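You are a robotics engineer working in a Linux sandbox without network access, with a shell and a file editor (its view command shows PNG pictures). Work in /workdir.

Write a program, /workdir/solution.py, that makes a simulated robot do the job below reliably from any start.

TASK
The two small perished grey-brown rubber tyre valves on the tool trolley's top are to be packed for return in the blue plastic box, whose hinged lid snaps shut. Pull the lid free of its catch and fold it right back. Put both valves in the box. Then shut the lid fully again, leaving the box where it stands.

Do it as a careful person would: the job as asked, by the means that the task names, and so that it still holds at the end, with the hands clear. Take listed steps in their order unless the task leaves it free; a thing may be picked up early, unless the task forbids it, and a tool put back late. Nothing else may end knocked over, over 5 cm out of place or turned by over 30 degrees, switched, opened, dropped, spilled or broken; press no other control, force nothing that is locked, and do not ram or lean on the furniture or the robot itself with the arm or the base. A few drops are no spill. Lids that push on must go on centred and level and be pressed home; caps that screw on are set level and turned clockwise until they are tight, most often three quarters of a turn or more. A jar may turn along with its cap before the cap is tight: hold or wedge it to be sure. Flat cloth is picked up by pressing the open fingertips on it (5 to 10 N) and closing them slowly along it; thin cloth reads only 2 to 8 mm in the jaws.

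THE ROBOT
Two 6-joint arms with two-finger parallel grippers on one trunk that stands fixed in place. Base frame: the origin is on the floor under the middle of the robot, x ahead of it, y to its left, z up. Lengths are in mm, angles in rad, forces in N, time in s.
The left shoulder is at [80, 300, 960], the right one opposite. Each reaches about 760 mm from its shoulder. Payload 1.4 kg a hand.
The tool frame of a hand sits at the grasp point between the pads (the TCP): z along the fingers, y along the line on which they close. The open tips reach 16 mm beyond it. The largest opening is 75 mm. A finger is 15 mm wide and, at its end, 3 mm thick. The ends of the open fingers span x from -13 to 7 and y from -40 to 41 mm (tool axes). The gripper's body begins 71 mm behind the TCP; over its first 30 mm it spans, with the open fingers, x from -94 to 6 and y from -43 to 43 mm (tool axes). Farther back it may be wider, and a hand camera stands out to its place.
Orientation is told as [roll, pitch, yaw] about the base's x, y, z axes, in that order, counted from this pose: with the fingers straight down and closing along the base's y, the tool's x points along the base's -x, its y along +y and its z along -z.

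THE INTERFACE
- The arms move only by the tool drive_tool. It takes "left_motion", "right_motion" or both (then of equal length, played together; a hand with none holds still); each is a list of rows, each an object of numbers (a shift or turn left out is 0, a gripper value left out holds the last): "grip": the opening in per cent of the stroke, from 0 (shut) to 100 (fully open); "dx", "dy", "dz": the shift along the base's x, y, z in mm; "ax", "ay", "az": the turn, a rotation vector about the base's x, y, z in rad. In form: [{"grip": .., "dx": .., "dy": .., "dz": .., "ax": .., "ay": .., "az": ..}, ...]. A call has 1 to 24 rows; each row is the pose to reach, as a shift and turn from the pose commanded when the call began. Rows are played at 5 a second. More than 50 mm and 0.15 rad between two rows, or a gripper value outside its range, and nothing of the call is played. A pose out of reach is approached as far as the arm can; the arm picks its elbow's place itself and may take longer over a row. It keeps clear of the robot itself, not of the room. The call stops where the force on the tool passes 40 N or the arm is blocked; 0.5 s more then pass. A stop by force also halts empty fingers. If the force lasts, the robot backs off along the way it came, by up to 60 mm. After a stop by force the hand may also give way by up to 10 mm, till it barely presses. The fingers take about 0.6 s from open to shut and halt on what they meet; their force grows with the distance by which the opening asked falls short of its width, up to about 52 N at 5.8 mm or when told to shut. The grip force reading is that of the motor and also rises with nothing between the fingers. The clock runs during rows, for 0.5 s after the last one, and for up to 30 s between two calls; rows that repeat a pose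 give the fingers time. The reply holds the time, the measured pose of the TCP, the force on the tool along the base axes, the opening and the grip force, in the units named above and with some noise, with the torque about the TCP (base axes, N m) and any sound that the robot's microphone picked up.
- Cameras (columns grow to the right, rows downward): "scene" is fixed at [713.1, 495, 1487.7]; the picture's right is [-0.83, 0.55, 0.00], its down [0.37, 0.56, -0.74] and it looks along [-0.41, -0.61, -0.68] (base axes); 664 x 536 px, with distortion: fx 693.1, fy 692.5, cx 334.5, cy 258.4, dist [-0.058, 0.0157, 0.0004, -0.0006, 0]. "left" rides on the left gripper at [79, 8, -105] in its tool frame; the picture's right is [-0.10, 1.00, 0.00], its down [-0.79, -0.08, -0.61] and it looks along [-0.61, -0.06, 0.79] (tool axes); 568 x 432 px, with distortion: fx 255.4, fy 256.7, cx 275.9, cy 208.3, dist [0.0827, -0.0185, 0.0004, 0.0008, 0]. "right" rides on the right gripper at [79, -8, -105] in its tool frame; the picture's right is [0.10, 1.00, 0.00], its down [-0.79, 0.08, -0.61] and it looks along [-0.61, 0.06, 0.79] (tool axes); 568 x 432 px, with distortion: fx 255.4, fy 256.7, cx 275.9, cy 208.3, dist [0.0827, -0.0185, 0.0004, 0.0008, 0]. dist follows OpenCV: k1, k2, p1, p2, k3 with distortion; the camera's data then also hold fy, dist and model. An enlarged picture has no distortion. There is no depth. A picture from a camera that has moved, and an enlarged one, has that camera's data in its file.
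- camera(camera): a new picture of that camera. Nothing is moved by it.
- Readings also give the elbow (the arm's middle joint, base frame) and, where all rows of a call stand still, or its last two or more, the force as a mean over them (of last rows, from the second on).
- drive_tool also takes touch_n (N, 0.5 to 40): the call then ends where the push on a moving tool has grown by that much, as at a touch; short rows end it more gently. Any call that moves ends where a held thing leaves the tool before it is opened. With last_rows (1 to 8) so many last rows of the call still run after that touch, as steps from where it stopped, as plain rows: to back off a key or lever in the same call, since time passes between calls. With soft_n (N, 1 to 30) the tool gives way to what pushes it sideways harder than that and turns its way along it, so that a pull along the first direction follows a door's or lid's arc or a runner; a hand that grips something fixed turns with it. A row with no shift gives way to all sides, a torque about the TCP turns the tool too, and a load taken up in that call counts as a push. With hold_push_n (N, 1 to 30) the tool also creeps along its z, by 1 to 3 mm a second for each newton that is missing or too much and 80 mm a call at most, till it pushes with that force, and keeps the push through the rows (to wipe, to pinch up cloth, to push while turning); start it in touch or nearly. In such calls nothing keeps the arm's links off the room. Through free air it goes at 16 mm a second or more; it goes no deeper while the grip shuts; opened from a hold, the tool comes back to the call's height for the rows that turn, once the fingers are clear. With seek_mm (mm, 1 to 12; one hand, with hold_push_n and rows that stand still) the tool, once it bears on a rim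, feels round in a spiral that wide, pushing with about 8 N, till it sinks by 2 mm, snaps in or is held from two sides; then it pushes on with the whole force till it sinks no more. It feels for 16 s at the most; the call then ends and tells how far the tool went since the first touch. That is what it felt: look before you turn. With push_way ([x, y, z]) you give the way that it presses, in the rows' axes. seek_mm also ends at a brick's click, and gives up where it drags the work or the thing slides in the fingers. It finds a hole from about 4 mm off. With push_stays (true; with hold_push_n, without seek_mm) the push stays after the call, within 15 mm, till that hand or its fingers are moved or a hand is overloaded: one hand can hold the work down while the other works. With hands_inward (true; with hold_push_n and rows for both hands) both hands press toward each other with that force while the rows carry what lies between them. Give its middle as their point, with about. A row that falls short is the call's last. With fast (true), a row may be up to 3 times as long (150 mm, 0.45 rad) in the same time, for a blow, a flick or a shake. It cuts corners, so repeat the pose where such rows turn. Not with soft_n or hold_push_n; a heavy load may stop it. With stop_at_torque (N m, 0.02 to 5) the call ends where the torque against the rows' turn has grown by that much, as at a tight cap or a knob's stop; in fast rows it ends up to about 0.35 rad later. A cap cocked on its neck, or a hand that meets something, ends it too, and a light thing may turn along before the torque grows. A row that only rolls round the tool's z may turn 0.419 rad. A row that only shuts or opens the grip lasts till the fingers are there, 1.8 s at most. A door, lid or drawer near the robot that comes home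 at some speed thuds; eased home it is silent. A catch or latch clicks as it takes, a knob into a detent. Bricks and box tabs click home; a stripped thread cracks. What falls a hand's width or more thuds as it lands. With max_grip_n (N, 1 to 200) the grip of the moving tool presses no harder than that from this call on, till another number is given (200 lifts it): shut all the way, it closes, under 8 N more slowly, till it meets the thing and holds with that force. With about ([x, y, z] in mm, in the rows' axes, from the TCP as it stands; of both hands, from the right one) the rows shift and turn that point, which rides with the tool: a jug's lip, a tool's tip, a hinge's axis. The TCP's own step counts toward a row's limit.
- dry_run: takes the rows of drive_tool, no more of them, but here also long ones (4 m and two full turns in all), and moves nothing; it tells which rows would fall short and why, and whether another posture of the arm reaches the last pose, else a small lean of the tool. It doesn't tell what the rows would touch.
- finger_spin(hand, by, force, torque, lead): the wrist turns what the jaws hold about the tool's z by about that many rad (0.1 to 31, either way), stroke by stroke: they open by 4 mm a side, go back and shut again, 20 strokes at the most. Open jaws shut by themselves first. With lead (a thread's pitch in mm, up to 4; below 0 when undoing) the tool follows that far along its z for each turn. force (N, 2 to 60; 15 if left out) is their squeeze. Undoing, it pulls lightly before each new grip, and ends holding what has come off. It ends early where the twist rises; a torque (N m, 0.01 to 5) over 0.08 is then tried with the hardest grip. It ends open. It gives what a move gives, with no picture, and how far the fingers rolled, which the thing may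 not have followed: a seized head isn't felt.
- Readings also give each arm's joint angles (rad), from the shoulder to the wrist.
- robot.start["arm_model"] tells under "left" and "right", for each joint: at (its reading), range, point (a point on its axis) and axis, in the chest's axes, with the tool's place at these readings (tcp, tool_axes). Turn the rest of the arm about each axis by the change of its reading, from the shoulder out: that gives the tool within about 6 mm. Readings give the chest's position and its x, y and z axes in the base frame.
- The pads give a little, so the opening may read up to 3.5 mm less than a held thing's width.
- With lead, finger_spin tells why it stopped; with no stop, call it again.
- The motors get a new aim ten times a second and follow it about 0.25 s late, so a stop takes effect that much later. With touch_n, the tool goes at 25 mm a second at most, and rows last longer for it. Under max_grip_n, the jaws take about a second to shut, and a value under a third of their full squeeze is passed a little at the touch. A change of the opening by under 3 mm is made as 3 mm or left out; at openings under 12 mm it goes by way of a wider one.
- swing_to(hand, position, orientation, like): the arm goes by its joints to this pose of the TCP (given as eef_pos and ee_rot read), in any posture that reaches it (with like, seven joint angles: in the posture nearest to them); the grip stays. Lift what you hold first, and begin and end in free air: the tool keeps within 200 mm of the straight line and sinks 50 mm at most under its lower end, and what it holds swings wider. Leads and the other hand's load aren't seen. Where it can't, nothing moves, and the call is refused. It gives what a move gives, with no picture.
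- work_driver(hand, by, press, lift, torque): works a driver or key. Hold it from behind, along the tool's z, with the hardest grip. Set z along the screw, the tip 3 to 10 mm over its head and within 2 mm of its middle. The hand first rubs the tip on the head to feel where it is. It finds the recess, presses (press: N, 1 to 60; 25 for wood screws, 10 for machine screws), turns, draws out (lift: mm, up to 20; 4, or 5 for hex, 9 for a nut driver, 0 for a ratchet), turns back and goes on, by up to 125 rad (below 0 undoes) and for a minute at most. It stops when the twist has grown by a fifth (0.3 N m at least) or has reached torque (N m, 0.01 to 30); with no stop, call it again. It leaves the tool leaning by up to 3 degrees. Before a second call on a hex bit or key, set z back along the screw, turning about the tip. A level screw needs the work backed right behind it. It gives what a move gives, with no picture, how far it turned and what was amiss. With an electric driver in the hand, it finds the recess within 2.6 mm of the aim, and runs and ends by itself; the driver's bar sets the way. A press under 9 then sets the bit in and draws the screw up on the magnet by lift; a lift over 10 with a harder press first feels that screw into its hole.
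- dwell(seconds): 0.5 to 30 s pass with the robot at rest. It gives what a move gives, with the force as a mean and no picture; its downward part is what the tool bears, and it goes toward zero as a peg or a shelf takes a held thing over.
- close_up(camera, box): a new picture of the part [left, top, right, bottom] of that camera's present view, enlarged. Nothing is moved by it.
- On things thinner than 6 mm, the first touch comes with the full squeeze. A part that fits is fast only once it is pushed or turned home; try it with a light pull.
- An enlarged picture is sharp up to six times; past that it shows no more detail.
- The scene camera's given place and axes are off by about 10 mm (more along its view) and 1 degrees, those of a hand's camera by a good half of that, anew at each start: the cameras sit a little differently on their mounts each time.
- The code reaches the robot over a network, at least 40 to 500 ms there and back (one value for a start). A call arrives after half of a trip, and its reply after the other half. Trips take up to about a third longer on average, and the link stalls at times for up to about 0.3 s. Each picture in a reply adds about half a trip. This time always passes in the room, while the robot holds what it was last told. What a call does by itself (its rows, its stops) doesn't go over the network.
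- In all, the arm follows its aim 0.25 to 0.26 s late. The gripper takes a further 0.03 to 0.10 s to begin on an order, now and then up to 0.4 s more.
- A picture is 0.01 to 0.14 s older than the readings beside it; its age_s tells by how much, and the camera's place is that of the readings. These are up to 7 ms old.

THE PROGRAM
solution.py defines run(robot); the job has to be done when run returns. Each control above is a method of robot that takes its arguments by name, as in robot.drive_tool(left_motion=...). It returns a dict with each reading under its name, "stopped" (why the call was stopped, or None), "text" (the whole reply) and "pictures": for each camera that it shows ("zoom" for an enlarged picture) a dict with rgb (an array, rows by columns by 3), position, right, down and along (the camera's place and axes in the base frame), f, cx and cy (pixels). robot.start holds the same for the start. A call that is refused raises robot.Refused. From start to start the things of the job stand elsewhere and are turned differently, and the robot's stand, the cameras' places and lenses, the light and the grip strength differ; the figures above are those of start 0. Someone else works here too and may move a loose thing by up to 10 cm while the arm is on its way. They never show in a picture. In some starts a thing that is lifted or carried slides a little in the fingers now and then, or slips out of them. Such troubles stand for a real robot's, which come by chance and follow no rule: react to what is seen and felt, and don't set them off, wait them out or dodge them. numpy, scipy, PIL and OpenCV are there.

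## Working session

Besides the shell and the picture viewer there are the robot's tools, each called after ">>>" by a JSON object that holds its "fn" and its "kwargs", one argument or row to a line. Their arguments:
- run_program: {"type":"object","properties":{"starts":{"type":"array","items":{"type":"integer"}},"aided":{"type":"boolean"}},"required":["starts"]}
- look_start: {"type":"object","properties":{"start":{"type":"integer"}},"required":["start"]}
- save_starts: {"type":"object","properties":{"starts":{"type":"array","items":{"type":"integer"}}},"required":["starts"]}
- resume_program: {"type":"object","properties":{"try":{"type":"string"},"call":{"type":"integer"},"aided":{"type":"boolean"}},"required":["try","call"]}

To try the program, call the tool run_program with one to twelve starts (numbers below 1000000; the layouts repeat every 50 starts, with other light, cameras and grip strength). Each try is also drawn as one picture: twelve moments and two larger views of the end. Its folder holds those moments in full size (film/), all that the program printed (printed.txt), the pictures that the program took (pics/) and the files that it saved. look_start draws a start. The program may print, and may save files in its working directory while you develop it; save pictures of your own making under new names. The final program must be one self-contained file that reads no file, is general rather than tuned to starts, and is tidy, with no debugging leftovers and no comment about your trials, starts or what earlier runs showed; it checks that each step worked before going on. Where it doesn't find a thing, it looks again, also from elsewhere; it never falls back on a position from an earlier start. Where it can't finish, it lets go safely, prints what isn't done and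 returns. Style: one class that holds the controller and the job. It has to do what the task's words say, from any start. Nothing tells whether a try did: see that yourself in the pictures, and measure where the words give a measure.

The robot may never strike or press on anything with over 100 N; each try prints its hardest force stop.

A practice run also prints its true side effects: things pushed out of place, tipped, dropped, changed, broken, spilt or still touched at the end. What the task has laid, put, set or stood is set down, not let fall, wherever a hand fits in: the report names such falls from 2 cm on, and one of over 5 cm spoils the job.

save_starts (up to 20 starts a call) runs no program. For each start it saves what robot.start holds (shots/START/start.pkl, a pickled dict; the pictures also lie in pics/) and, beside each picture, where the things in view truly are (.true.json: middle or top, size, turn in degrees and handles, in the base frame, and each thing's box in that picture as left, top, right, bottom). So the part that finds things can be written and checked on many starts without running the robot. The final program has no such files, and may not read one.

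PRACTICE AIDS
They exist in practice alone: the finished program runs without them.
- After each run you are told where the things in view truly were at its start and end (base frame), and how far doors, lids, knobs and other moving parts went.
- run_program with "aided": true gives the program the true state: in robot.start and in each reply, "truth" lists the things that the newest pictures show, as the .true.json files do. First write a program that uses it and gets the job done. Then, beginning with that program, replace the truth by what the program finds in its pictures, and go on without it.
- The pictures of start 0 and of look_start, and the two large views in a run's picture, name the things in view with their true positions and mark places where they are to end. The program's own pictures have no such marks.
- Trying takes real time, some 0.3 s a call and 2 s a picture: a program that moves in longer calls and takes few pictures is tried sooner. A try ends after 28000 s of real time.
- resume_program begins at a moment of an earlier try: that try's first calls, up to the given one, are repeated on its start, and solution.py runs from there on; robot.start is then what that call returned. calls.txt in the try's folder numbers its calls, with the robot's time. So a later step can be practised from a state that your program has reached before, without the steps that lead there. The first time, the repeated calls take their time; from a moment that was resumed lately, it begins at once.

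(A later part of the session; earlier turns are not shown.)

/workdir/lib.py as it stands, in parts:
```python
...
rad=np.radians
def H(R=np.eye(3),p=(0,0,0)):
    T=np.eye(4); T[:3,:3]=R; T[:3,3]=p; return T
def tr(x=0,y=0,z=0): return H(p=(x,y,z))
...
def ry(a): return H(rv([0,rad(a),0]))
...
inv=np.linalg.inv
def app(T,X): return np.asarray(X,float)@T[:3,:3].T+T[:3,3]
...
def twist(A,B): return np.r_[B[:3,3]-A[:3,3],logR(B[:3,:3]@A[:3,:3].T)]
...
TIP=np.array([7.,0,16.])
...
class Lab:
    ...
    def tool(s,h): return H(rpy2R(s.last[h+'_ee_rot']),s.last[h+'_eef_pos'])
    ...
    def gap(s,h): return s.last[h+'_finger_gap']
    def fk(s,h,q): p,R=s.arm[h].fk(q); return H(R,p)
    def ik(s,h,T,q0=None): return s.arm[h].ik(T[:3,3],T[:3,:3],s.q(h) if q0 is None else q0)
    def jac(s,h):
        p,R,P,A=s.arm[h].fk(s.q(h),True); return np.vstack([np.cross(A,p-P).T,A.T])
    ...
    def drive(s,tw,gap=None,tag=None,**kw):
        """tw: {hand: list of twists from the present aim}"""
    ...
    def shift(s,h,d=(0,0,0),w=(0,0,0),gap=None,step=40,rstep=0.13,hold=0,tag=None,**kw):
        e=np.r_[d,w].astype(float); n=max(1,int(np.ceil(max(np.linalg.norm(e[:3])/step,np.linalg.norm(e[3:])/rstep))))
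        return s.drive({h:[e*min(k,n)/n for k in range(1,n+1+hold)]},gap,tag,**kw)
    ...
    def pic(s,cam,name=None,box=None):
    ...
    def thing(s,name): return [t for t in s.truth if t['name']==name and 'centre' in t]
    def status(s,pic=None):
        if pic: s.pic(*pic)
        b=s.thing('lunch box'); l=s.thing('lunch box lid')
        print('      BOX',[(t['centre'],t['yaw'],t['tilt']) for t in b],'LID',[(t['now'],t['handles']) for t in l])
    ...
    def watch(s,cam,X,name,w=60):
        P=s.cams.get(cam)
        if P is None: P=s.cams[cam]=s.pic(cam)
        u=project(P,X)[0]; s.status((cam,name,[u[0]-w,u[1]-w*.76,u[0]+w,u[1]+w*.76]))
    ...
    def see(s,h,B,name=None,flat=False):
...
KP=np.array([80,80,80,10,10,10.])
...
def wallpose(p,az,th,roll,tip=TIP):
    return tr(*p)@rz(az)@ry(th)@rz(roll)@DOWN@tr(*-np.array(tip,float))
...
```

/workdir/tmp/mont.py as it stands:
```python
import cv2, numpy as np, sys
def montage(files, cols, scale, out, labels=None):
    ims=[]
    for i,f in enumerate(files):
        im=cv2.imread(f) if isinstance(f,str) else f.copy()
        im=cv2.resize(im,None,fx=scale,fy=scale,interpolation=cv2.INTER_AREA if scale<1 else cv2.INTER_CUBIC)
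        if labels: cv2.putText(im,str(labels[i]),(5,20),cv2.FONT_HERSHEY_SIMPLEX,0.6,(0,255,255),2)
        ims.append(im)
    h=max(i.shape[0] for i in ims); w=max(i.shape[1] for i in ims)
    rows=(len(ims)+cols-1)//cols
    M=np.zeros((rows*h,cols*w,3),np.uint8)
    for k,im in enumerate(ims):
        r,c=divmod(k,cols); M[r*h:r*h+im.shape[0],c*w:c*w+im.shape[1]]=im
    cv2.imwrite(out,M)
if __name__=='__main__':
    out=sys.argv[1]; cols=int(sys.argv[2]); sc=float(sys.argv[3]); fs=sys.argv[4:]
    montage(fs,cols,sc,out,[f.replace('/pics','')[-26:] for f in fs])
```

>>> {"fn": "resume_program", "kwargs": {
  "try": "runs/028_start25",
  "call": 31,
  "aided": true
}}

```text
start 25: the program ran to its end; ended at 45 s after 7 calls; force stops 0; side effects: fit trolley is still touched; lunch box is still touched; lunch box lid is still touched; picture: runs/029_start25/film.png
truly, at the start (base frame, mm): lunch box lid middle [460.0, 167.0, 837.0], turned to -0.0 degrees (shut 0.0, open 105.0); perished snap-in valve middle [473.0, -100.0, 779.0], turned -133.0 degrees; perished snap-in valve middle [473.0, -149.0, 779.0], turned -172.0 degrees; leak finder bottle middle [470.0, -245.0, 865.0], turned -110.0 degrees; lunch box middle [461.0, 170.0, 791.0], turned -20.0 degrees; sockets drawer middle [438.0, 45.0, 676.0], slid to 0.0 (shut 0.0, open 349.0); fire hose nozzle middle [620.0, -465.0, 975.0], turned -90.0 degrees; paste brush middle [593.0, -73.0, 778.0], turned -98.0 degrees; spanners drawer middle [438.0, 45.0, 601.0], slid to 0.0 (shut 0.0, open 349.0); long tyre lever middle [690.0, 45.0, 777.0], turned -88.0 degrees
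truly, at the end (base frame, mm): lunch box lid middle [464.0, 179.0, 844.0], turned to 0.0 degrees (shut 0.0, open 105.0); lunch box middle [464.0, 177.0, 798.0], turned -20.0 degrees; sockets drawer middle [438.0, 45.0, 676.0], slid to 0.0 (shut 0.0, open 349.0); paste brush middle [593.0, -73.0, 778.0], turned -98.0 degrees; spanners drawer middle [438.0, 45.0, 601.0], slid to 0.0 (shut 0.0, open 349.0); long tyre lever middle [690.0, 45.0, 777.0], turned -88.0 degrees; valves drawer middle [431.0, 45.0, 510.0], slid to 0.0 (shut 0.0, open 349.0); leak finder bottle middle [470.0, -245.0, 865.0], turned -110.0 degrees; fitting trolley middle [523.0, 45.0, 395.0], turned -90.0 degrees
truly, parts that move: lunch box lid turns from 0 (shut) to 105 (open) degrees: -0 at the start, -0 to -0 on the way, 0 at the end; sockets drawer slides from 0 (shut) to 349 (open) mm: 0 at the start, 0 to 0 on the way, 0 at the end; spanners drawer slides from 0 (shut) to 349 (open) mm: 0 at the start, 0 to 0 on the way, 0 at the end; valves drawer slides from 0 (shut) to 349 (open) mm: 0 at the start, 0 to 0 on the way, 0 at the end; air tools drawer slides from 0 (shut) to 349 (open) mm: 0 at the start, 0 to 0 on the way, 0 at the end
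   peg l off [-0.7  1.6 -1.3] [0.86 0.54 0.33] F [-0.6, -1.3, 19.8] gap 43.7 0.1
   in r off [-0.46  0.95  9.28] [ 0.56 -1.01  0.37] F [-1.9, -2.4, 2.6] gap 17.9 0.1
   see r3 res 0.18 n 209 box [460.84 183.39 773.08] [  -0.82   -0.07 -110.51] tips [75.71 -5.22 46.51] [80.08 -4.94 29.16] z [-0.97 -0.01 -0.24]
      BOX [([464.0, 176.0, 792.0], -19.0, 0)] LID [(-0.0, [[440.0, 109.0, 821.0]])]
   lift r off [-1.45  0.98 15.05] [ 1.34 -1.24  0.43] F [-6.5, -6.4, 4.8] gap 18.2 0.0
      BOX [([464.0, 177.0, 798.0], -20.0, 6)] LID [(0.0, [[440.0, 113.0, 835.0]])]
      BOX [([464.0, 177.0, 798.0], -20.0, 6)] LID [(0.0, [[440.0, 113.0, 835.0]])]
```

```bash
cd /workdir && F=$(ls -d runs/* | tail -1); python tmp/mont.py tmp/m0.png 3 0.9 runs/028_start25/r2.png $F/r3.png $F/r4.png
```

```text
(no output)
```

View /workdir/tmp/m0.png

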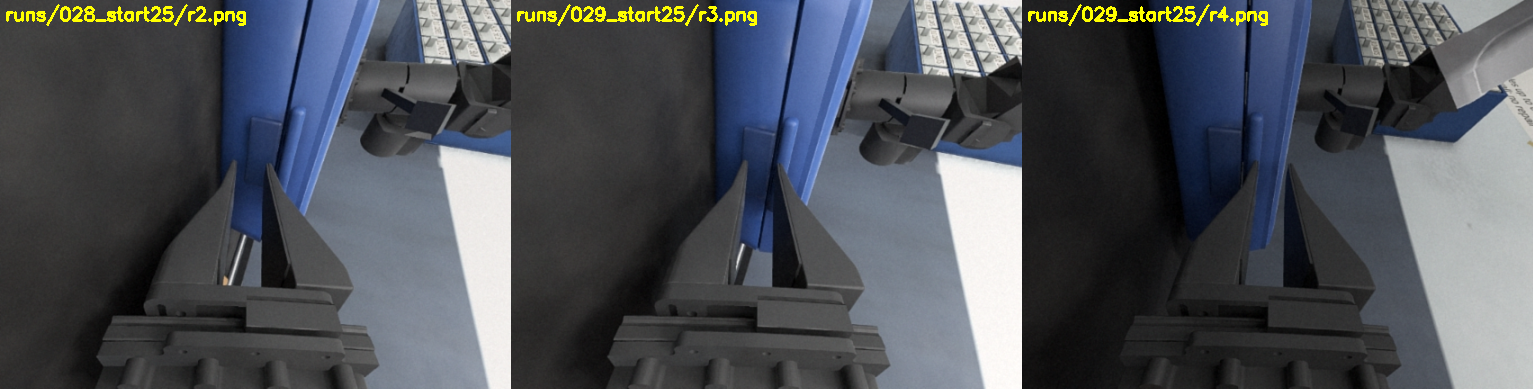

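```bash
cd /workdir && cat > tmp/fr2.py <<'E'
import sys; sys.path.insert(0,'/workdir')
from lib import *
m=pickle.load(open('/workdir/shots/25/start.pkl','rb'))['arm_model']; arm={h:Arm(m[h]) for h in m}
for run in sys.argv[1:]:
  log=pickle.load(open(f'/workdir/runs/{run}/log.pkl','rb'))
  for h in('left','right'):
    L=[l for l in log if l[0]==h]; print(run,h,len(L))
    for a,b in zip(L[:-1],L[1:]):
        q=b[1]; p,R,P,A=arm[h].fk(q,True); J=np.vstack([np.cross(A,p-P).T/1000,A.T])
        tau=-J.T@np.r_[b[4],b[5]]; e=twist(b[3],b[2]); e[:3]/=1000; d=np.linalg.solve(J,e)
        print('dq',np.round((q-a[1])*1000).astype(int).tolist(),'\tread',np.round(tau/KP*1000).astype(int).tolist(),'\tcmd',np.round(d*1000).astype(int).tolist())
E
python tmp/fr2.py 028_start25 | expand -t 38; python tmp/fr2.py 025_start2 | expand -t 38 | head -24
```

```text
028_start25 left 9
dq [191, 216, -208, 16, -192, 1426]   read [8, 4, 6, 28, -19, -1]           cmd [4, 15, -12, 2, -7, 1]
dq [-166, 137, -187, 90, -6, -171]    read [-7, -8, -19, -122, -6, 15]      cmd [4, 19, -23, 12, -11, 0]
dq [-26, 8, 103, -136, 0, -23]        read [3, 11, 23, 133, 15, -33]        cmd [2, 14, -15, 9, 0, 0]
dq [29, 0, 219, -270, 82, 28]         read [5, 9, 14, 64, -3, -8]           cmd [4, -5, 4, -7, 3, 8]
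dq [0, -12, 14, -16, 0, 0]            read [4, -1, 7, 60, -12, -3]          cmd [5, -21, 9, -8, 3, 7]
dq [28, 12, 66, -115, 0, 25]          read [2, 15, 8, -7, 11, 2]            cmd [2, 11, 4, -3, 8, -2]
dq [-1, 32, -4, 9, 2, 0]              read [8, 15, 12, 19, -12, 2]          cmd [-3, 14, -11, 3, 5, -1]
dq [-4, 2, -1, 0, 0, -2]              read [-2, 1, -8, -60, 6, 6]           cmd [-3, 12, -13, -1, 6, 0]
028_start25 right 11
dq [755, 239, -348, 105, -6, 753]     read [0, -7, -23, -102, -15, 20]      cmd [1, 12, -9, 0, 9, 3]
dq [-144, 592, -223, -1021, -403, 865]                                      read [-13, -4, -22, -110, 42, 29]     cmd [-4, 14, -5, -18, -7, 3]
dq [5, 183, -183, -31, -5, 18]        read [-9, -4, -28, -147, 59, 33]      cmd [5, 9, -4, -9, 1, 8]
dq [-115, -290, 623, -449, -143, -267]                                      read [17, -10, 14, 46, -105, -18]     cmd [-5, -16, 6, 0, -17, -7]
dq [-21, 243, 134, -721, -136, -73]   read [-3, 16, 6, 27, 27, -30]         cmd [-5, 9, 6, -7, -8, -4]
dq [56, 207, -155, -125, 43, 71]      read [2, 12, -3, 18, 45, -15]         cmd [0, 14, -9, -13, 1, 5]
dq [1, 6, -21, -4, 4, 14]             read [-2, 14, -1, 31, 48, -11]        cmd [3, 14, -6, -11, 7, 3]
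dq [4, 1, 3, -7, 9, 0]                read [1, 15, 7, 38, 19, -14]          cmd [1, 13, 4, -4, 4, 3]
dq [-4, 0, 0, 5, -2, 2]               read [5, -7, 3, -11, -38, 11]         cmd [0, 2, 8, 2, -2, 0]
dq [4, -1, 0, 9, 0, -4]               read [8, -12, 0, -26, -58, 13]        cmd [2, -9, 11, -6, -2, 5]
025_start2 left 23
dq [-164, 122, -225, 148, -12, -167]  read [-15, -14, -38, -242, -10, 42]   cmd [-2, 15, -10, 7, -11, -5]
dq [-50, 328, -440, 302, -7, -19]     read [-3, -11, -12, -60, -19, 19]     cmd [-3, 11, -26, 32, -2, -2]
dq [71, -164, 328, -241, 186, 89]     read [12, 16, 39, 260, 4, -44]        cmd [4, -14, 10, -4, 1, 4]
dq [7, -18, 34, -31, 2, 0]            read [17, 15, 31, 200, -19, -34]      cmd [5, -17, 5, -3, 7, 5]
dq [2, -5, -4, 3, 5, 1]               read [5, -8, -6, -13, -23, 7]         cmd [4, -15, -6, -3, 6, 2]
dq [-2, 2, -9, -3, 0, 0]              read [-2, -14, -23, -133, -13, 25]    cmd [3, -2, -2, -5, 5, 3]
dq [0, 0, 14, -5, 2, 0]               read [-8, -14, -34, -226, -2, 43]     cmd [3, 2, -5, 1, 4, 4]
dq [4, 0, -12, 8, -2, 2]              read [-4, -20, -44, -290, -21, 56]    cmd [2, 3, -5, -1, -2, 2]
dq [-4, 0, 7, -10, 0, -2]             read [-3, 4, 2, -3, 15, -5]           cmd [1, 5, -3, 5, -1, 3]
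dq [18, 16, 63, -94, 44, 25]          read [4, 7, 2, -17, -5, 9]            cmd [4, 7, 17, -14, 4, 8]
dq [3, 1, 31, -28, 7, 2]              read [2, 10, 5, 1, 7, 0]              cmd [2, 10, 3, -3, 2, 5]
dq [-2, 7, -15, 10, 0, 5]             read [-4, -13, -29, -186, -4, 41]     cmd [0, 3, 0, -2, 4, 2]
dq [0, -1, 1, -3, 0, 0]               read [9, 6, 15, 104, -18, -17]        cmd [0, -12, 9, -2, 3, 0]
dq [0, -7, 16, 1, 0, 0]               read [5, 1, 14, 114, -6, -18]         cmd [0, -17, 3, 2, 2, 0]
dq [2, -2, -24, 4, 0, 0]              read [6, 11, 30, 204, -1, -35]        cmd [-1, -1, 1, 2, 2, 1]
dq [-3, 5, 15, -4, -2, -2]            read [1, 10, 15, 85, 5, -16]          cmd [-1, 10, 0, 5, -2, 2]
dq [10, 0, 9, -1, 0, 12]              read [7, -1, -2, -6, -13, 3]          cmd [7, -2, 7, -3, -3, 6]
dq [12, -2, 2, -6, 2, 4]              read [12, 14, 33, 211, -19, -35]      cmd [2, -21, 14, -8, -4, 2]
dq [-3, -10, 7, -5, 0, 0]             read [4, -2, 14, 121, -12, -19]       cmd [-2, -22, 10, -5, -4, 3]
dq [-2, -2, 0, 2, 0, 3]               read [-1, -13, -7, 0, -4, 0]          cmd [-2, -18, -3, 1, -4, -1]
dq [0, 0, 0, 0, 0, -1]                read [-4, 3, 7, 44, 21, -13]          cmd [-2, -20, 2, -3, -6, -1]
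dq [-263, -283, 496, -220, 9, 64]     read [3, 13, 27, 128, 1, -29]         cmd [-3, -19, -4, 8, -12, -1]
025_start2 right 0
```

```bash
cd /workdir && cat >> lib.py <<'E'
LAG=np.array([3,13,10,5,6,4])*1e-3
def blend(A,B,t):
    e=twist(A,B); return H(rv(e[3:]*t)@A[:3,:3],A[:3,3]+e[:3]*t)
class Lab2(Lab):
    def __init__(s,robot,state=None):
        super().__init__(robot); s.lag={h:np.array([-LAG,LAG]) for h in s.arm}; s.tau={h:np.zeros(6) for h in s.arm}
        if state: s.__dict__.update(pickle.load(open(state,'rb')))
    def save(s,name,**kw):
        s.__dict__.update(kw); pickle.dump({k:s.__dict__[k] for k in('lag','tau','aim','off','box',*kw)},open(name,'wb'))
    def qm(s,h,T=None):
        q=s.q(h); T=s.tool(h) if T is None else T
        for k in range(3):
            p,R,P,A=s.arm[h].fk(q,True); q=q+np.linalg.solve(np.vstack([np.cross(A,p-P).T,A.T]),twist(H(R,p),T))
        return q
    def torque(s,h,q,forces):
        p,R,P,A=s.arm[h].fk(q,True)
        return sum((np.cross(A,np.array(at)-P)@np.array(f)/1000 for at,f in forces),np.zeros(6))
    def follow(s,plan,gap=None,hold=0,free=True,tag=None,**kw):
        """plan: {hand: [(joints, torques)]}"""
        tw={}; side={}; q0={}
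        for h,rows in plan.items():
            q=q0[h]=s.qm(h); off=np.clip(s.qm(h,s.aim[h])-q-s.tau[h]/KP,*s.lag[h]); out=[]; sd=np.full(6,-1); last=s.aim[h]
            reach=np.maximum(np.linalg.norm(s.jac(h)[:3],axis=0),60)
            for qd,tau in rows:
                go=abs(qd-q)*reach>0.35; sd=np.where(go,qd>q,sd); off=np.where(go,np.where(qd>q,s.lag[h][1],s.lag[h][0]),off); q=np.where(go,qd,q)
                T=s.fk(h,q+off+tau/KP); e=twist(last,T); n=int(np.ceil(max(np.linalg.norm(e[:3])/48,np.linalg.norm(e[3:])/.145,1e-6)))
                out+=[twist(s.aim[h],blend(last,T,k/n)) for k in range(1,n+1)]; last=T
            tw[h]=out+[out[-1]]*hold; side[h]=sd; s.tau[h]=tau
        r=s.drive(tw,gap,**kw)
        for h,rows in plan.items():
            if r['stopped'] or 'out of reach' in r['text']: s.tau[h]=np.zeros(6); continue
            e=rows[-1][0]-s.qm(h)
            if free:
                for j in range(6):
                    k=side[h][j]
                    if k>=0: s.lag[h][k,j]=np.clip(s.lag[h][k,j]+0.8*e[j],*sorted((2*k-1)*LAG[j]*np.array([0,2.5])))
            if tag is not None:
                e=twist(s.fk(h,rows[-1][0]),s.tool(h)); L=s.last
                print('  [%d]'%s.n,tag,h[0],'off',e[:3].round(1),np.degrees(e[3:]).round(1),'F',L[h+'_wrist_force'],'gap',L[h+'_finger_gap'],L[h+'_gripper_force'])
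        return r
    def rows(s,h,stages):
        q=s.q(h); out=[]
        for T,forces in stages:
            q,err=s.ik(h,T,q)
            if err>1: print('   ik error',h,err,q)
            out.append((q,s.torque(h,q,forces)))
        return out
    def act(s,stages,**kw): return s.follow({h:s.rows(h,st) for h,st in stages.items()},free=False,**kw)
    def go(s,h,T,step=35,tol=None,tries=4,**kw):
        A=s.tool(h); e=twist(A,T); n=int(np.ceil(max(np.linalg.norm(e[:3])/step,np.linalg.norm(e[3:])/.11,1e-6)))
        r=s.follow({h:s.rows(h,[(blend(A,T,k/n),[]) for k in range(1,n+1)])},**kw)
        for k in range(tries if tol else 0):
            if r['stopped'] or np.linalg.norm(twist(s.tool(h),T)[:3])<tol: break
            r=s.follow({h:s.rows(h,[(T,[])])},hold=1,tag=kw.get('tag'))
        return r
E
cat > solution.py <<'E'
import sys; sys.path.insert(0,'/workdir')
from lib import *
def run(robot):
    s=Lab2(robot); h='left'; g='right'; B,C,s.off=pickle.load(open('/workdir/tmp/state25.pkl','rb'))
    log=pickle.load(open('/workdir/runs/028_start25/log.pkl','rb'))
    for l in log: s.aim[l[0]]=l[2]
    P0=tr(0,0,-2)@s.tool(h); pp=app(P0,TIP); n=C[:3,0]; up=np.array([0,0,1.])
    s.act({h:[(P0,[(pp,-P*up)]) for P in(0,5,10,15,20)]},tag='peg')
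    def work(x,z,th,al,Hh,V,gp=0):
        Bx=C@tr(-60+44*np.sin(rad(al))-5*min(al,1),0,0)@ry(-al)@tr(60,0,0)
        T=Bx@wallpose([x,0,z],0,th+al,90,(2,-gp/2,16)); return T,[(app(T,[2,-gp/2,16]),-Hh*n+V*up)]
    s.go(g,work(78,27,70,0,0,0)[0],gap=0,tol=1.2,tag='near'); C=s.see(g,C,'r3',True)
    s.act({g:[work(x,27,70,0,0,0) for x in(74,70,66,63)]+[work(63,27,70,0,Hh,0) for Hh in(2,4,6)]},tag='in'); s.see(g,C,'r4',True); s.status()
    s.act({g:[work(68,27,70+16*k/8,14*k/8,6,1.5) for k in range(1,9)]},tag='lift'); s.pic(g,'r5'); s.status()
    s.save('/workdir/tmp/s25b.pkl',C=C,P0=P0)
E
```

```text
(no output)
```

>>> {"fn": "resume_program", "kwargs": {
  "try": "runs/028_start25",
  "call": 31,
  "aided": true
}}

```text
start 25: the program ran to its end; ended at 46 s after 7 calls; force stops 0; side effects: lunch box was pushed out of place; fit trolley is still touched; lunch box is still touched; lunch box lid is still touched; picture: runs/030_start25/film.png
truly, at the start (base frame, mm): lunch box lid middle [460.0, 167.0, 837.0], turned to -0.0 degrees (shut 0.0, open 105.0); perished snap-in valve middle [473.0, -100.0, 779.0], turned -133.0 degrees; perished snap-in valve middle [473.0, -149.0, 779.0], turned -172.0 degrees; leak finder bottle middle [470.0, -245.0, 865.0], turned -110.0 degrees; lunch box middle [461.0, 170.0, 791.0], turned -20.0 degrees; sockets drawer middle [438.0, 45.0, 676.0], slid to 0.0 (shut 0.0, open 349.0); fire hose nozzle middle [620.0, -465.0, 975.0], turned -90.0 degrees; paste brush middle [593.0, -73.0, 778.0], turned -98.0 degrees; spanners drawer middle [438.0, 45.0, 601.0], slid to 0.0 (shut 0.0, open 349.0); long tyre lever middle [690.0, 45.0, 777.0], turned -88.0 degrees
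truly, at the end (base frame, mm): lunch box lid middle [466.0, 181.0, 848.0], turned to -0.0 degrees (shut 0.0, open 105.0); lunch box top [463.0, 172.0, 786.0], turned -20.0 degrees; lunch box middle [464.0, 175.0, 803.0], turned -20.0 degrees; sockets drawer middle [438.0, 45.0, 676.0], slid to 0.0 (shut 0.0, open 349.0); spanners drawer middle [438.0, 45.0, 601.0], slid to 0.0 (shut 0.0, open 349.0); paste brush middle [593.0, -73.0, 778.0], turned -98.0 degrees; long tyre lever middle [690.0, 45.0, 777.0], turned -88.0 degrees; valves drawer middle [431.0, 45.0, 510.0], slid to 0.0 (shut 0.0, open 349.0); fitting trolley middle [523.0, 45.0, 395.0], turned -90.0 degrees; leak finder bottle middle [470.0, -245.0, 865.0], turned -110.0 degrees
truly, parts that move: lunch box lid turns from 0 (shut) to 105 (open) degrees: -0 at the start, -0 to -0 on the way, -0 at the end; sockets drawer slides from 0 (shut) to 349 (open) mm: 0 at the start, 0 to 0 on the way, 0 at the end; spanners drawer slides from 0 (shut) to 349 (open) mm: 0 at the start, 0 to 0 on the way, 0 at the end; valves drawer slides from 0 (shut) to 349 (open) mm: 0 at the start, 0 to 0 on the way, 0 at the end
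  [1] peg l off [-1.1  0.6 -2.4] [0.8 0.4 0.2] F [0.3, -1.2, 21.2] gap 43.7 0.1
  [2] near r off [-0.7  0.2  0.1] [ 0.4 -0.   0.2] F [-0.3, -0.3, -2.5] gap 0.0 43.8
   see r3 res 0.22 n 218 box [430.37 188.01 773.09] [  -0.82   -0.08 -110.25] tips [78.37 24.84 27.69] [78.37 24.84 27.69] z [-0.94 -0.   -0.34]
  [4] in r off [2.6 3.1 3.1] [ 0.1 -0.4 -0.7] F [-4.2, -5.1, 0.1] gap 0.0 43.8
   see r4 res 0.30 n 273 box [464.44 184.76 773.08] [  -0.82   -0.08 -112.04] tips [ 68.91 -34.43  29.66] [ 68.91 -34.43  29.66] z [-0.94 -0.02 -0.34]
      BOX [([464.0, 178.0, 792.0], -21.0, 0)] LID [(-0.0, [[438.0, 111.0, 821.0]])]
  [6] lift r off [ 4.3  3.8 11.7] [ 1.2 -1.5 -0.4] F [-3.8, -3.9, 2.7] gap 0.0 43.3
      BOX [([464.0, 175.0, 803.0], -20.0, 11)] LID [(-0.0, [[441.0, 114.0, 845.0]])]
```

```bash
cd /workdir && F=$(ls -d runs/* | tail -1); python tmp/mont.py tmp/m0.png 3 0.8 $F/r3.png $F/r4.png $F/r5.png
```

```text
(no output)
```

View /workdir/tmp/m0.png

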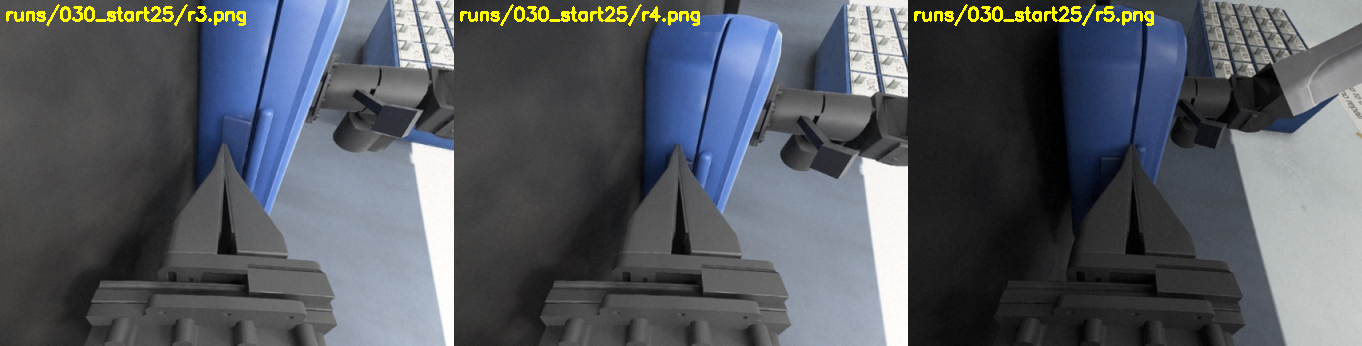

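```bash
cd /workdir && cat > solution.py <<'E'
import sys; sys.path.insert(0,'/workdir')
from lib import *
def run(robot):
    s=Lab2(robot); h='left'; g='right'; B,C,s.off=pickle.load(open('/workdir/tmp/state25.pkl','rb'))
    log=pickle.load(open('/workdir/runs/028_start25/log.pkl','rb'))
    for l in log: s.aim[l[0]]=l[2]
    P0=tr(0,0,-2)@s.tool(h); pp=app(P0,TIP); n=C[:3,0]; up=np.array([0,0,1.])
    peg=lambda P,Hh:(P0,[(pp,Hh*n-P*up)])
    s.act({h:[peg(P,0) for P in(0,5,10,15,20,25)]},tag='peg')
    tip=lambda:app(inv(C)@s.tool(g),[2,-s.gap(g)/2,16])
    def work(x,z,th,Hh,V,gp=0):
        T=C@wallpose([x,0,z],0,th,90,(2,-gp/2,16)); return T,[(app(T,[2,-gp/2,16]),-Hh*n+V*up)]
    s.go(g,work(78,25,70,0,0)[0],gap=0,tol=1.2,tag='near')
    s.act({g:[work(x,25,70,0,0) for x in(74,70,66,62,58)]},tag='in'); print(tip())
    for Hh in(3,6,8): s.act({g:[work(tip()[0],25,70,Hh,0)]},hold=1,tag='H'); print(tip())
    s.pic(g,'r4'); s.status()
    for k in range(1,5):
        s.act({g:[work(tip()[0]-1,25+30*k/4,70+16*k/4,8,1.5)]},hold=1,tag='lift'); print(tip())
    s.act({g:[work(tip()[0],55,86,8,1.5)]},hold=1,tag='lift'); print(tip())
    s.pic(g,'r5'); s.status()
    s.save('/workdir/tmp/s25b.pkl',C=C,P0=P0)
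E
```

```text
(no output)
```

>>> {"fn": "resume_program", "kwargs": {
  "try": "runs/028_start25",
  "call": 31,
  "aided": true
}}

```text
start 25: the program ran to its end; ended at 53 s after 13 calls; force stops 0; side effects: lunch box was pushed out of place; fit trolley is still touched; lunch box is still touched; lunch box lid is still touched; picture: runs/031_start25/film.png
truly, at the start (base frame, mm): lunch box lid middle [460.0, 167.0, 837.0], turned to -0.0 degrees (shut 0.0, open 105.0); perished snap-in valve middle [473.0, -100.0, 779.0], turned -133.0 degrees; perished snap-in valve middle [473.0, -149.0, 779.0], turned -172.0 degrees; leak finder bottle middle [470.0, -245.0, 865.0], turned -110.0 degrees; lunch box middle [461.0, 170.0, 791.0], turned -20.0 degrees; sockets drawer middle [438.0, 45.0, 676.0], slid to 0.0 (shut 0.0, open 349.0); fire hose nozzle middle [620.0, -465.0, 975.0], turned -90.0 degrees; paste brush middle [593.0, -73.0, 778.0], turned -98.0 degrees; spanners drawer middle [438.0, 45.0, 601.0], slid to 0.0 (shut 0.0, open 349.0); long tyre lever middle [690.0, 45.0, 777.0], turned -88.0 degrees
truly, at the end (base frame, mm): lunch box lid middle [467.0, 182.0, 851.0], turned to -0.0 degrees (shut 0.0, open 105.0); lunch box top [463.0, 173.0, 788.0], turned -19.0 degrees; lunch box middle [464.0, 176.0, 806.0], turned -19.0 degrees; sockets drawer middle [438.0, 45.0, 676.0], slid to 0.0 (shut 0.0, open 349.0); spanners drawer middle [438.0, 45.0, 601.0], slid to 0.0 (shut 0.0, open 349.0); paste brush middle [593.0, -73.0, 778.0], turned -98.0 degrees; long tyre lever middle [690.0, 45.0, 777.0], turned -88.0 degrees; valves drawer middle [431.0, 45.0, 510.0], slid to 0.0 (shut 0.0, open 349.0); fitting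 trolley middle [523.0, 45.0, 395.0], turned -90.0 degrees; leak finder bottle middle [470.0, -245.0, 865.0], turned -110.0 degrees
truly, parts that move: lunch box lid turns from 0 (shut) to 105 (open) degrees: -0 at the start, -0 to -0 on the way, -0 at the end; sockets drawer slides from 0 (shut) to 349 (open) mm: 0 at the start, 0 to 0 on the way, 0 at the end; spanners drawer slides from 0 (shut) to 349 (open) mm: 0 at the start, 0 to 0 on the way, 0 at the end; valves drawer slides from 0 (shut) to 349 (open) mm: 0 at the start, 0 to 0 on the way, 0 at the end
  [1] peg l off [-3.2  2.2 -4.5] [0.9 0.9 0.6] F [2.0, -0.8, 26.2] gap 43.7 0.1
  [2] near r off [-0.8  0.2 -0.5] [ 0.3 -0.1  0.1] F [-0.7, 0.6, -2.5] gap 0.0 43.8
  [3] in r off [-0.5 -2.1 -2.7] [-0.5  0.3  0.2] F [-4.7, -3.6, 5.0] gap 0.0 43.5
[60.21  0.17 22.14]
  [4] H r off [-1.2  2.1  2.1] [ 0.3 -0.7 -0.1] F [2.5, 0.9, -4.5] gap 0.0 43.8
[58.62 -1.81 27.16]
  [5] H r off [-1.2  1.3 -0.2] [ 0.2 -0.5 -0.2] F [-4.6, -5.4, 1.9] gap 0.0 43.9
[57.8  -1.54 24.84]
  [6] H r off [-0.8  0.6  0.9] [ 0.1 -0.4 -0.3] F [-1.7, -4.1, -4.4] gap 0.0 44.4
[57.47 -0.91 25.92]
      BOX [([464.0, 179.0, 792.0], -20.0, 0)] LID [(-0.0, [[439.0, 111.0, 821.0]])]
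  [8] lift r off [-1.3 -1.4  0.2] [-0.1  0.1 -0.4] F [-2.1, -7.3, 1.5] gap 0.0 43.3
[58.19 -0.63 32.7 ]
  [9] lift r off [ 0.2 -0.6 -4.5] [-1.   0.7 -0.5] F [-5.0, -8.5, 1.8] gap 0.0 44.1
[57.75  0.56 35.23]
  [10] lift r off [ 0.9 -1.2 -0.2] [-0.6  0.7 -0.2] F [-6.0, -8.6, 0.5] gap 0.0 43.9
[57.61  1.31 47.14]
  [11] lift r off [ 1.2 -0.6  5.1] [ 0.2 -0.3 -0.1] F [-5.5, -8.8, 3.2] gap 0.0 43.6
[56.77  1.31 60.23]
  [12] lift r off [ 1.3 -0.4  5.1] [ 0.2 -0.3 -0.1] F [-6.1, -9.1, 2.5] gap 0.0 43.7
[56.77  1.31 60.23]
      BOX [([464.0, 176.0, 806.0], -19.0, 11)] LID [(-0.0, [[443.0, 115.0, 848.0]])]
```

```bash
cd /workdir && F=$(ls -d runs/* | tail -1); python tmp/mont.py tmp/m0.png 2 0.8 $F/r4.png $F/r5.png
```

```text
(no output)
```

View /workdir/tmp/m0.png

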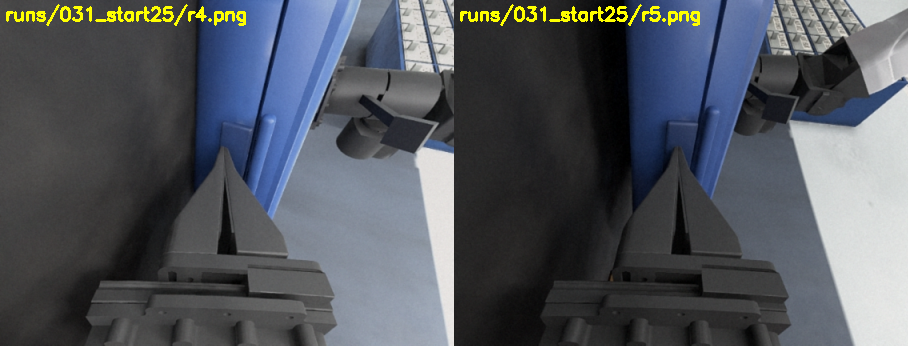

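```bash
cd /workdir && cp tmp/s25b.pkl tmp/s31.pkl && cat > solution.py <<'E'
import sys; sys.path.insert(0,'/workdir')
from lib import *
def run(robot):
    s=Lab2(robot,'/workdir/tmp/s31.pkl'); h='left'; g='right'; C=s.C; P0=s.tool(h)
    pp=app(P0,TIP); n=C[:3,0]; up=np.array([0,0,1.])
    peg=lambda P,Hh:(P0,[(pp,Hh*n-P*up)])
    tip=lambda:app(inv(C)@s.tool(g),[2,-s.gap(g)/2,16])
    def work(x,z,th,Hh,V,gp=0):
        T=C@wallpose([x,0,z],0,th,90,(2,-gp/2,16)); return T,[(app(T,[2,-gp/2,16]),-Hh*n+V*up)]
    gp=0
    for Hh,gn in((8,8),(12,12),(12,16),(16,20),(20,24),(25,28)):
        for k in range(2): r=s.act({g:[work(tip()[0],60,87,Hh,1.,gp)],h:[peg(25,.4*Hh)]},hold=1,tag='H' if k else None)
        gp=gn; r=s.act({g:[work(tip()[0],60,87,Hh,1.,gp)]},gap=gp,hold=3,tag='open'); print(Hh,gp,tip(),[l for l in r['text'].split('\n') if 'sound' in l or 'click' in l])
        s.pic(g,'o%d'%gp); s.status()
        if s.thing('lunch box lid')[0]['now']>1: break
    s.save('/workdir/tmp/s25c.pkl',C=C,P0=P0)
E
```

```text
(no output)
```

>>> {"fn": "resume_program", "kwargs": {
  "try": "runs/031_start25",
  "call": 44,
  "aided": true
}}

```text
start 25: the program ran to its end; ended at 67 s after 12 calls; force stops 0; side effects: lunch box was pushed out of place; fit trolley is still touched; lunch box is still touched; lunch box lid is still touched; picture: runs/032_start25/film.png
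truly, at the start (base frame, mm): lunch box lid middle [460.0, 167.0, 837.0], turned to -0.0 degrees (shut 0.0, open 105.0); perished snap-in valve middle [473.0, -100.0, 779.0], turned -133.0 degrees; perished snap-in valve middle [473.0, -149.0, 779.0], turned -172.0 degrees; leak finder bottle middle [470.0, -245.0, 865.0], turned -110.0 degrees; lunch box middle [461.0, 170.0, 791.0], turned -20.0 degrees; sockets drawer middle [438.0, 45.0, 676.0], slid to 0.0 (shut 0.0, open 349.0); fire hose nozzle middle [620.0, -465.0, 975.0], turned -90.0 degrees; paste brush middle [593.0, -73.0, 778.0], turned -98.0 degrees; spanners drawer middle [438.0, 45.0, 601.0], slid to 0.0 (shut 0.0, open 349.0); long tyre lever middle [690.0, 45.0, 777.0], turned -88.0 degrees
truly, at the end (base frame, mm): lunch box lid middle [470.0, 186.0, 857.0], turned to 2.6 degrees (shut 0.0, open 105.0); lunch box top [465.0, 172.0, 792.0], turned -18.0 degrees; lunch box middle [466.0, 176.0, 809.0], turned -18.0 degrees; sockets drawer middle [438.0, 45.0, 676.0], slid to 0.0 (shut 0.0, open 349.0); paste brush middle [593.0, -73.0, 778.0], turned -98.0 degrees; spanners drawer middle [438.0, 45.0, 601.0], slid to 0.0 (shut 0.0, open 349.0); long tyre lever middle [690.0, 45.0, 777.0], turned -88.0 degrees; valves drawer middle [431.0, 45.0, 510.0], slid to 0.0 (shut 0.0, open 349.0); leak finder bottle middle [470.0, -245.0, 865.0], turned -110.0 degrees; fitting trolley middle [523.0, 45.0, 395.0], turned -90.0 degrees
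truly, parts that move: lunch box lid turns from 0 (shut) to 105 (open) degrees: -0 at the start, -0 to 2.6 on the way, 2.6 at the end; sockets drawer slides from 0 (shut) to 349 (open) mm: 0 at the start, 0 to 0 on the way, 0 at the end; spanners drawer slides from 0 (shut) to 349 (open) mm: 0 at the start, 0 to 0 on the way, 0 at the end; valves drawer slides from 0 (shut) to 349 (open) mm: 0 at the start, 0 to 0 on the way, 0 at the end
  [2] H r off [ 1.9 -0.6  4.2] [ 0.5 -0.6 -0.1] F [-7.1, -10.5, 3.4] gap 0.0 43.8
  [2] H l off [-0.1 -2.1 -0. ] [-0.   0.4  0.1] F [1.0, 1.6, 24.7] gap 43.7 0.0
  [3] open r off [ 2.3 -1.1  1.2] [ 0.3 -0.4 -0.1] F [0.8, -6.8, -5.1] gap 8.1 0.8
8 8 [56.27  2.5  61.32] []
      BOX [([465.0, 176.0, 805.0], -19.0, 11)] LID [(-0.0, [[444.0, 115.0, 848.0]])]
  [6] H r off [ 3.4 -1.   3.3] [ 0.6 -0.4 -0.6] F [-0.3, -10.2, -3.8] gap 8.1 0.1
  [6] H l off [-0.2 -2.  -0.3] [-0.1  0.8  0.6] F [2.8, 3.9, 26.3] gap 43.7 0.0
  [7] open r off [ 3.4 -1.1  5.8] [ 0.7 -0.6 -0.5] F [0.7, -9.3, -4.5] gap 10.9 0.0
12 12 [55.14  3.59 66.65] []
      BOX [([466.0, 176.0, 808.0], -19.0, 13)] LID [(0.1, [[446.0, 116.0, 853.0]])]
  [10] H r off [ 3.5 -1.5  5. ] [ 0.8 -0.5 -0.7] F [-0.8, -11.1, 1.6] gap 11.2 0.0
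  [10] H l off [-0.4 -2.1 -0. ] [-0.2  0.9  0.7] F [1.4, 2.4, 25.3] gap 43.7 0.1
  [11] open r off [ 3.8 -1.   8.6] [ 0.8 -1.  -0.7] F [1.5, -8.8, -4.9] gap 16.1 0.3
12 16 [54.75  4.01 68.91] []
      BOX [([466.0, 176.0, 809.0], -18.0, 15)] LID [(2.6, [[448.0, 118.0, 862.0]])]
```

```bash
cd /workdir && F=$(ls -d runs/* | tail -1); python tmp/mont.py tmp/m0.png 3 0.8 $(ls -tr $F/o*.png)
```

```text
(no output)
```

View /workdir/tmp/m0.png

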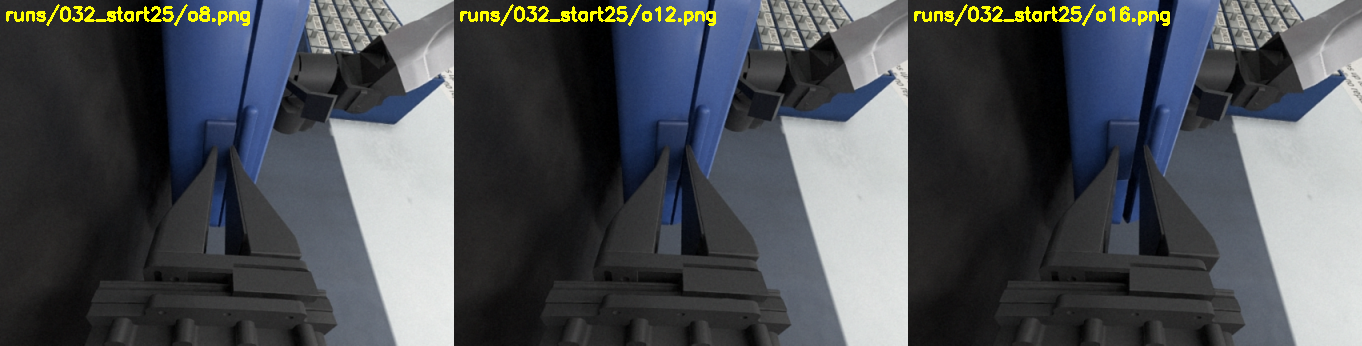

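```bash
cd /workdir && cp tmp/s25c.pkl tmp/s32.pkl && cat > solution.py <<'E'
import sys; sys.path.insert(0,'/workdir')
from lib import *
def run(robot):
    s=Lab2(robot); h='left'; g='right'; B,C,s.off=pickle.load(open('/workdir/tmp/state25.pkl','rb'))
    for l in pickle.load(open('/workdir/runs/028_start25/log.pkl','rb')): s.aim[l[0]]=l[2]
    s.go(g,tr(-15,-40,20)@s.tool(g))
    s.go(h,B@wallpose([-85,0,40],180,6,0),gap=60)
    s.go(h,B@wallpose([-80,58,36],180,5,0),tol=1.5); s.pic(h,'k0')
    s.go(h,B@wallpose([-65,58,36],180,5,0),step=5,tag='in'); s.pic(h,'k1'); s.status()
    s.shift(h,gap=0,hold=3,tag='grip'); s.pic(h,'k2'); s.status()
E
```

```text
(no output)
```

>>> {"fn": "resume_program", "kwargs": {
  "try": "runs/028_start25",
  "call": 31,
  "aided": true
}}

```text
start 25: the program ran to its end; ended at 47 s after 9 calls; force stops 0; side effects: none; picture: runs/033_start25/film.png
truly, at the start (base frame, mm): lunch box lid middle [460.0, 167.0, 837.0], turned to -0.0 degrees (shut 0.0, open 105.0); perished snap-in valve middle [473.0, -100.0, 779.0], turned -133.0 degrees; perished snap-in valve middle [473.0, -149.0, 779.0], turned -172.0 degrees; leak finder bottle middle [470.0, -245.0, 865.0], turned -110.0 degrees; lunch box middle [461.0, 170.0, 791.0], turned -20.0 degrees; sockets drawer middle [438.0, 45.0, 676.0], slid to 0.0 (shut 0.0, open 349.0); fire hose nozzle middle [620.0, -465.0, 975.0], turned -90.0 degrees; paste brush middle [593.0, -73.0, 778.0], turned -98.0 degrees; spanners drawer middle [438.0, 45.0, 601.0], slid to 0.0 (shut 0.0, open 349.0); long tyre lever middle [690.0, 45.0, 777.0], turned -88.0 degrees
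truly, at the end (base frame, mm): lunch box lid middle [459.0, 167.0, 837.0], turned to -0.0 degrees (shut 0.0, open 105.0); lunch box middle [460.0, 169.0, 792.0], turned -20.0 degrees; sockets drawer middle [438.0, 45.0, 676.0], slid to 0.0 (shut 0.0, open 349.0); paste brush middle [593.0, -73.0, 778.0], turned -98.0 degrees; spanners drawer middle [438.0, 45.0, 601.0], slid to 0.0 (shut 0.0, open 349.0); long tyre lever middle [690.0, 45.0, 777.0], turned -88.0 degrees; leak finder bottle middle [470.0, -245.0, 865.0], turned -110.0 degrees; valves drawer middle [431.0, 45.0, 510.0], slid to 0.0 (shut 0.0, open 349.0); fitting trolley middle [523.0, 45.0, 395.0], turned -90.0 degrees
truly, parts that move: lunch box lid turns from 0 (shut) to 105 (open) degrees: -0 at the start, -0 to -0 on the way, -0 at the end; sockets drawer slides from 0 (shut) to 349 (open) mm: 0 at the start, 0 to 0 on the way, 0 at the end; spanners drawer slides from 0 (shut) to 349 (open) mm: 0 at the start, 0 to 0 on the way, 0 at the end; valves drawer slides from 0 (shut) to 349 (open) mm: 0 at the start, 0 to 0 on the way, 0 at the end
  [6] in l off [-0.   2.2 -2.9] [0.3 0.3 0.4] F [7.7, 1.0, -1.4] gap 60.1 0.1
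      BOX [([461.0, 169.0, 792.0], -20.0, 0)] LID [(-0.0, [[436.0, 102.0, 821.0]])]
[8] grip t=45.9 l pos [535.6, 220.3, 817.9] err [-0.3  1.7 -6.9] rot [0.1 0.8 0.2] F [7.8, -0.3, -0.6] T [-0.02, 0.05, 0.0] gap 0.0 gf 43.9 stop None
      BOX [([460.0, 169.0, 792.0], -20.0, 0)] LID [(-0.0, [[435.0, 102.0, 821.0]])]
```

```bash
cd /workdir && F=$(ls -d runs/* | tail -1); python tmp/mont.py tmp/m0.png 3 0.8 $(ls -tr $F/k*.png)
```

```text
(no output)
```

View /workdir/tmp/m0.png

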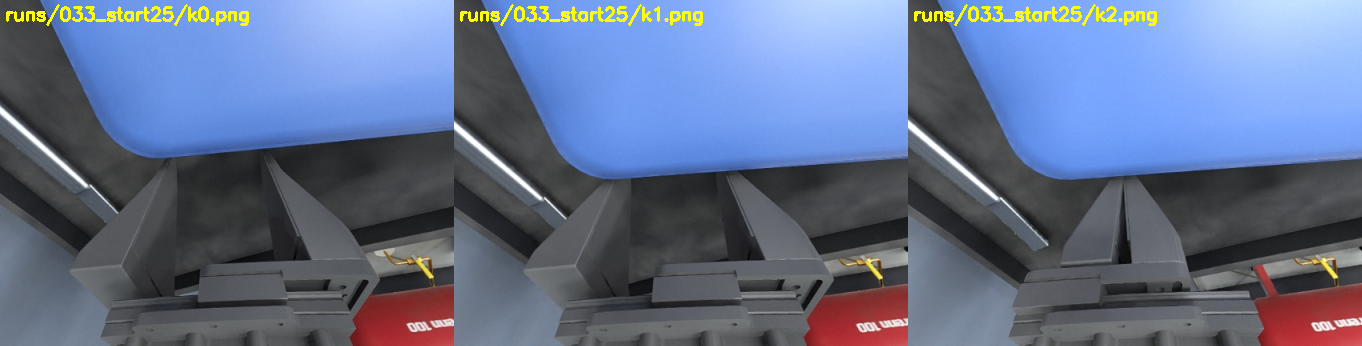

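```bash
cd /workdir && cat > solution.py <<'E'
import sys; sys.path.insert(0,'/workdir')
from lib import *
def run(robot):
    s=Lab2(robot,'/workdir/tmp/s32.pkl'); h='left'; g='right'; C=s.C; P0=s.tool(h)
    pp=app(P0,TIP); n=C[:3,0]; up=np.array([0,0,1.])
    peg=lambda P,Hh:(P0,[(pp,Hh*n-P*up)])
    tip=lambda:app(inv(C)@s.tool(g),[2,-s.gap(g)/2,16])
    def work(x,z,th,Hh,V,gp=0):
        T=C@wallpose([x,0,z],0,th,90,(2,-gp/2,16)); return T,[(app(T,[2,-gp/2,16]),-Hh*n+V*up)]
    snd=lambda r:print([l for l in r['text'].split('\n') if not l.startswith(('left','right','chest','clock'))])
    r=s.act({g:[work(tip()[0],60,87,12,1.,26)]},gap=26,hold=3,tag='open'); snd(r); s.pic(g,'o1'); s.status()
    r=s.act({g:[work(tip()[0],60,87,8,1.,gp) for gp in(20,14,8,0)],h:[peg(25,3)]},gap=0,hold=3,tag='shut'); snd(r); s.pic(g,'o2'); s.status()
    for k in range(1,4): s.act({g:[work(tip()[0],60-33*k/3,87-20*k/3,6,1)]},hold=1,tag='down')
    s.act({g:[work(tip()[0],27,67,0,0)],h:[peg(0,0)]},hold=1,tag='off'); s.go(g,work(80,27,67,0,0)[0],tol=2); s.pic(g,'o3'); s.status()
    s.go(h,tr(*(-15*n+120*up))@s.tool(h)); s.go(h,tr(-80,120,30)@s.tool(h)); s.watch('scene',app(C,[0,0,60]),'o4',110)
    s.save('/workdir/tmp/s34.pkl',C=C)
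E
```

```text
(no output)
```

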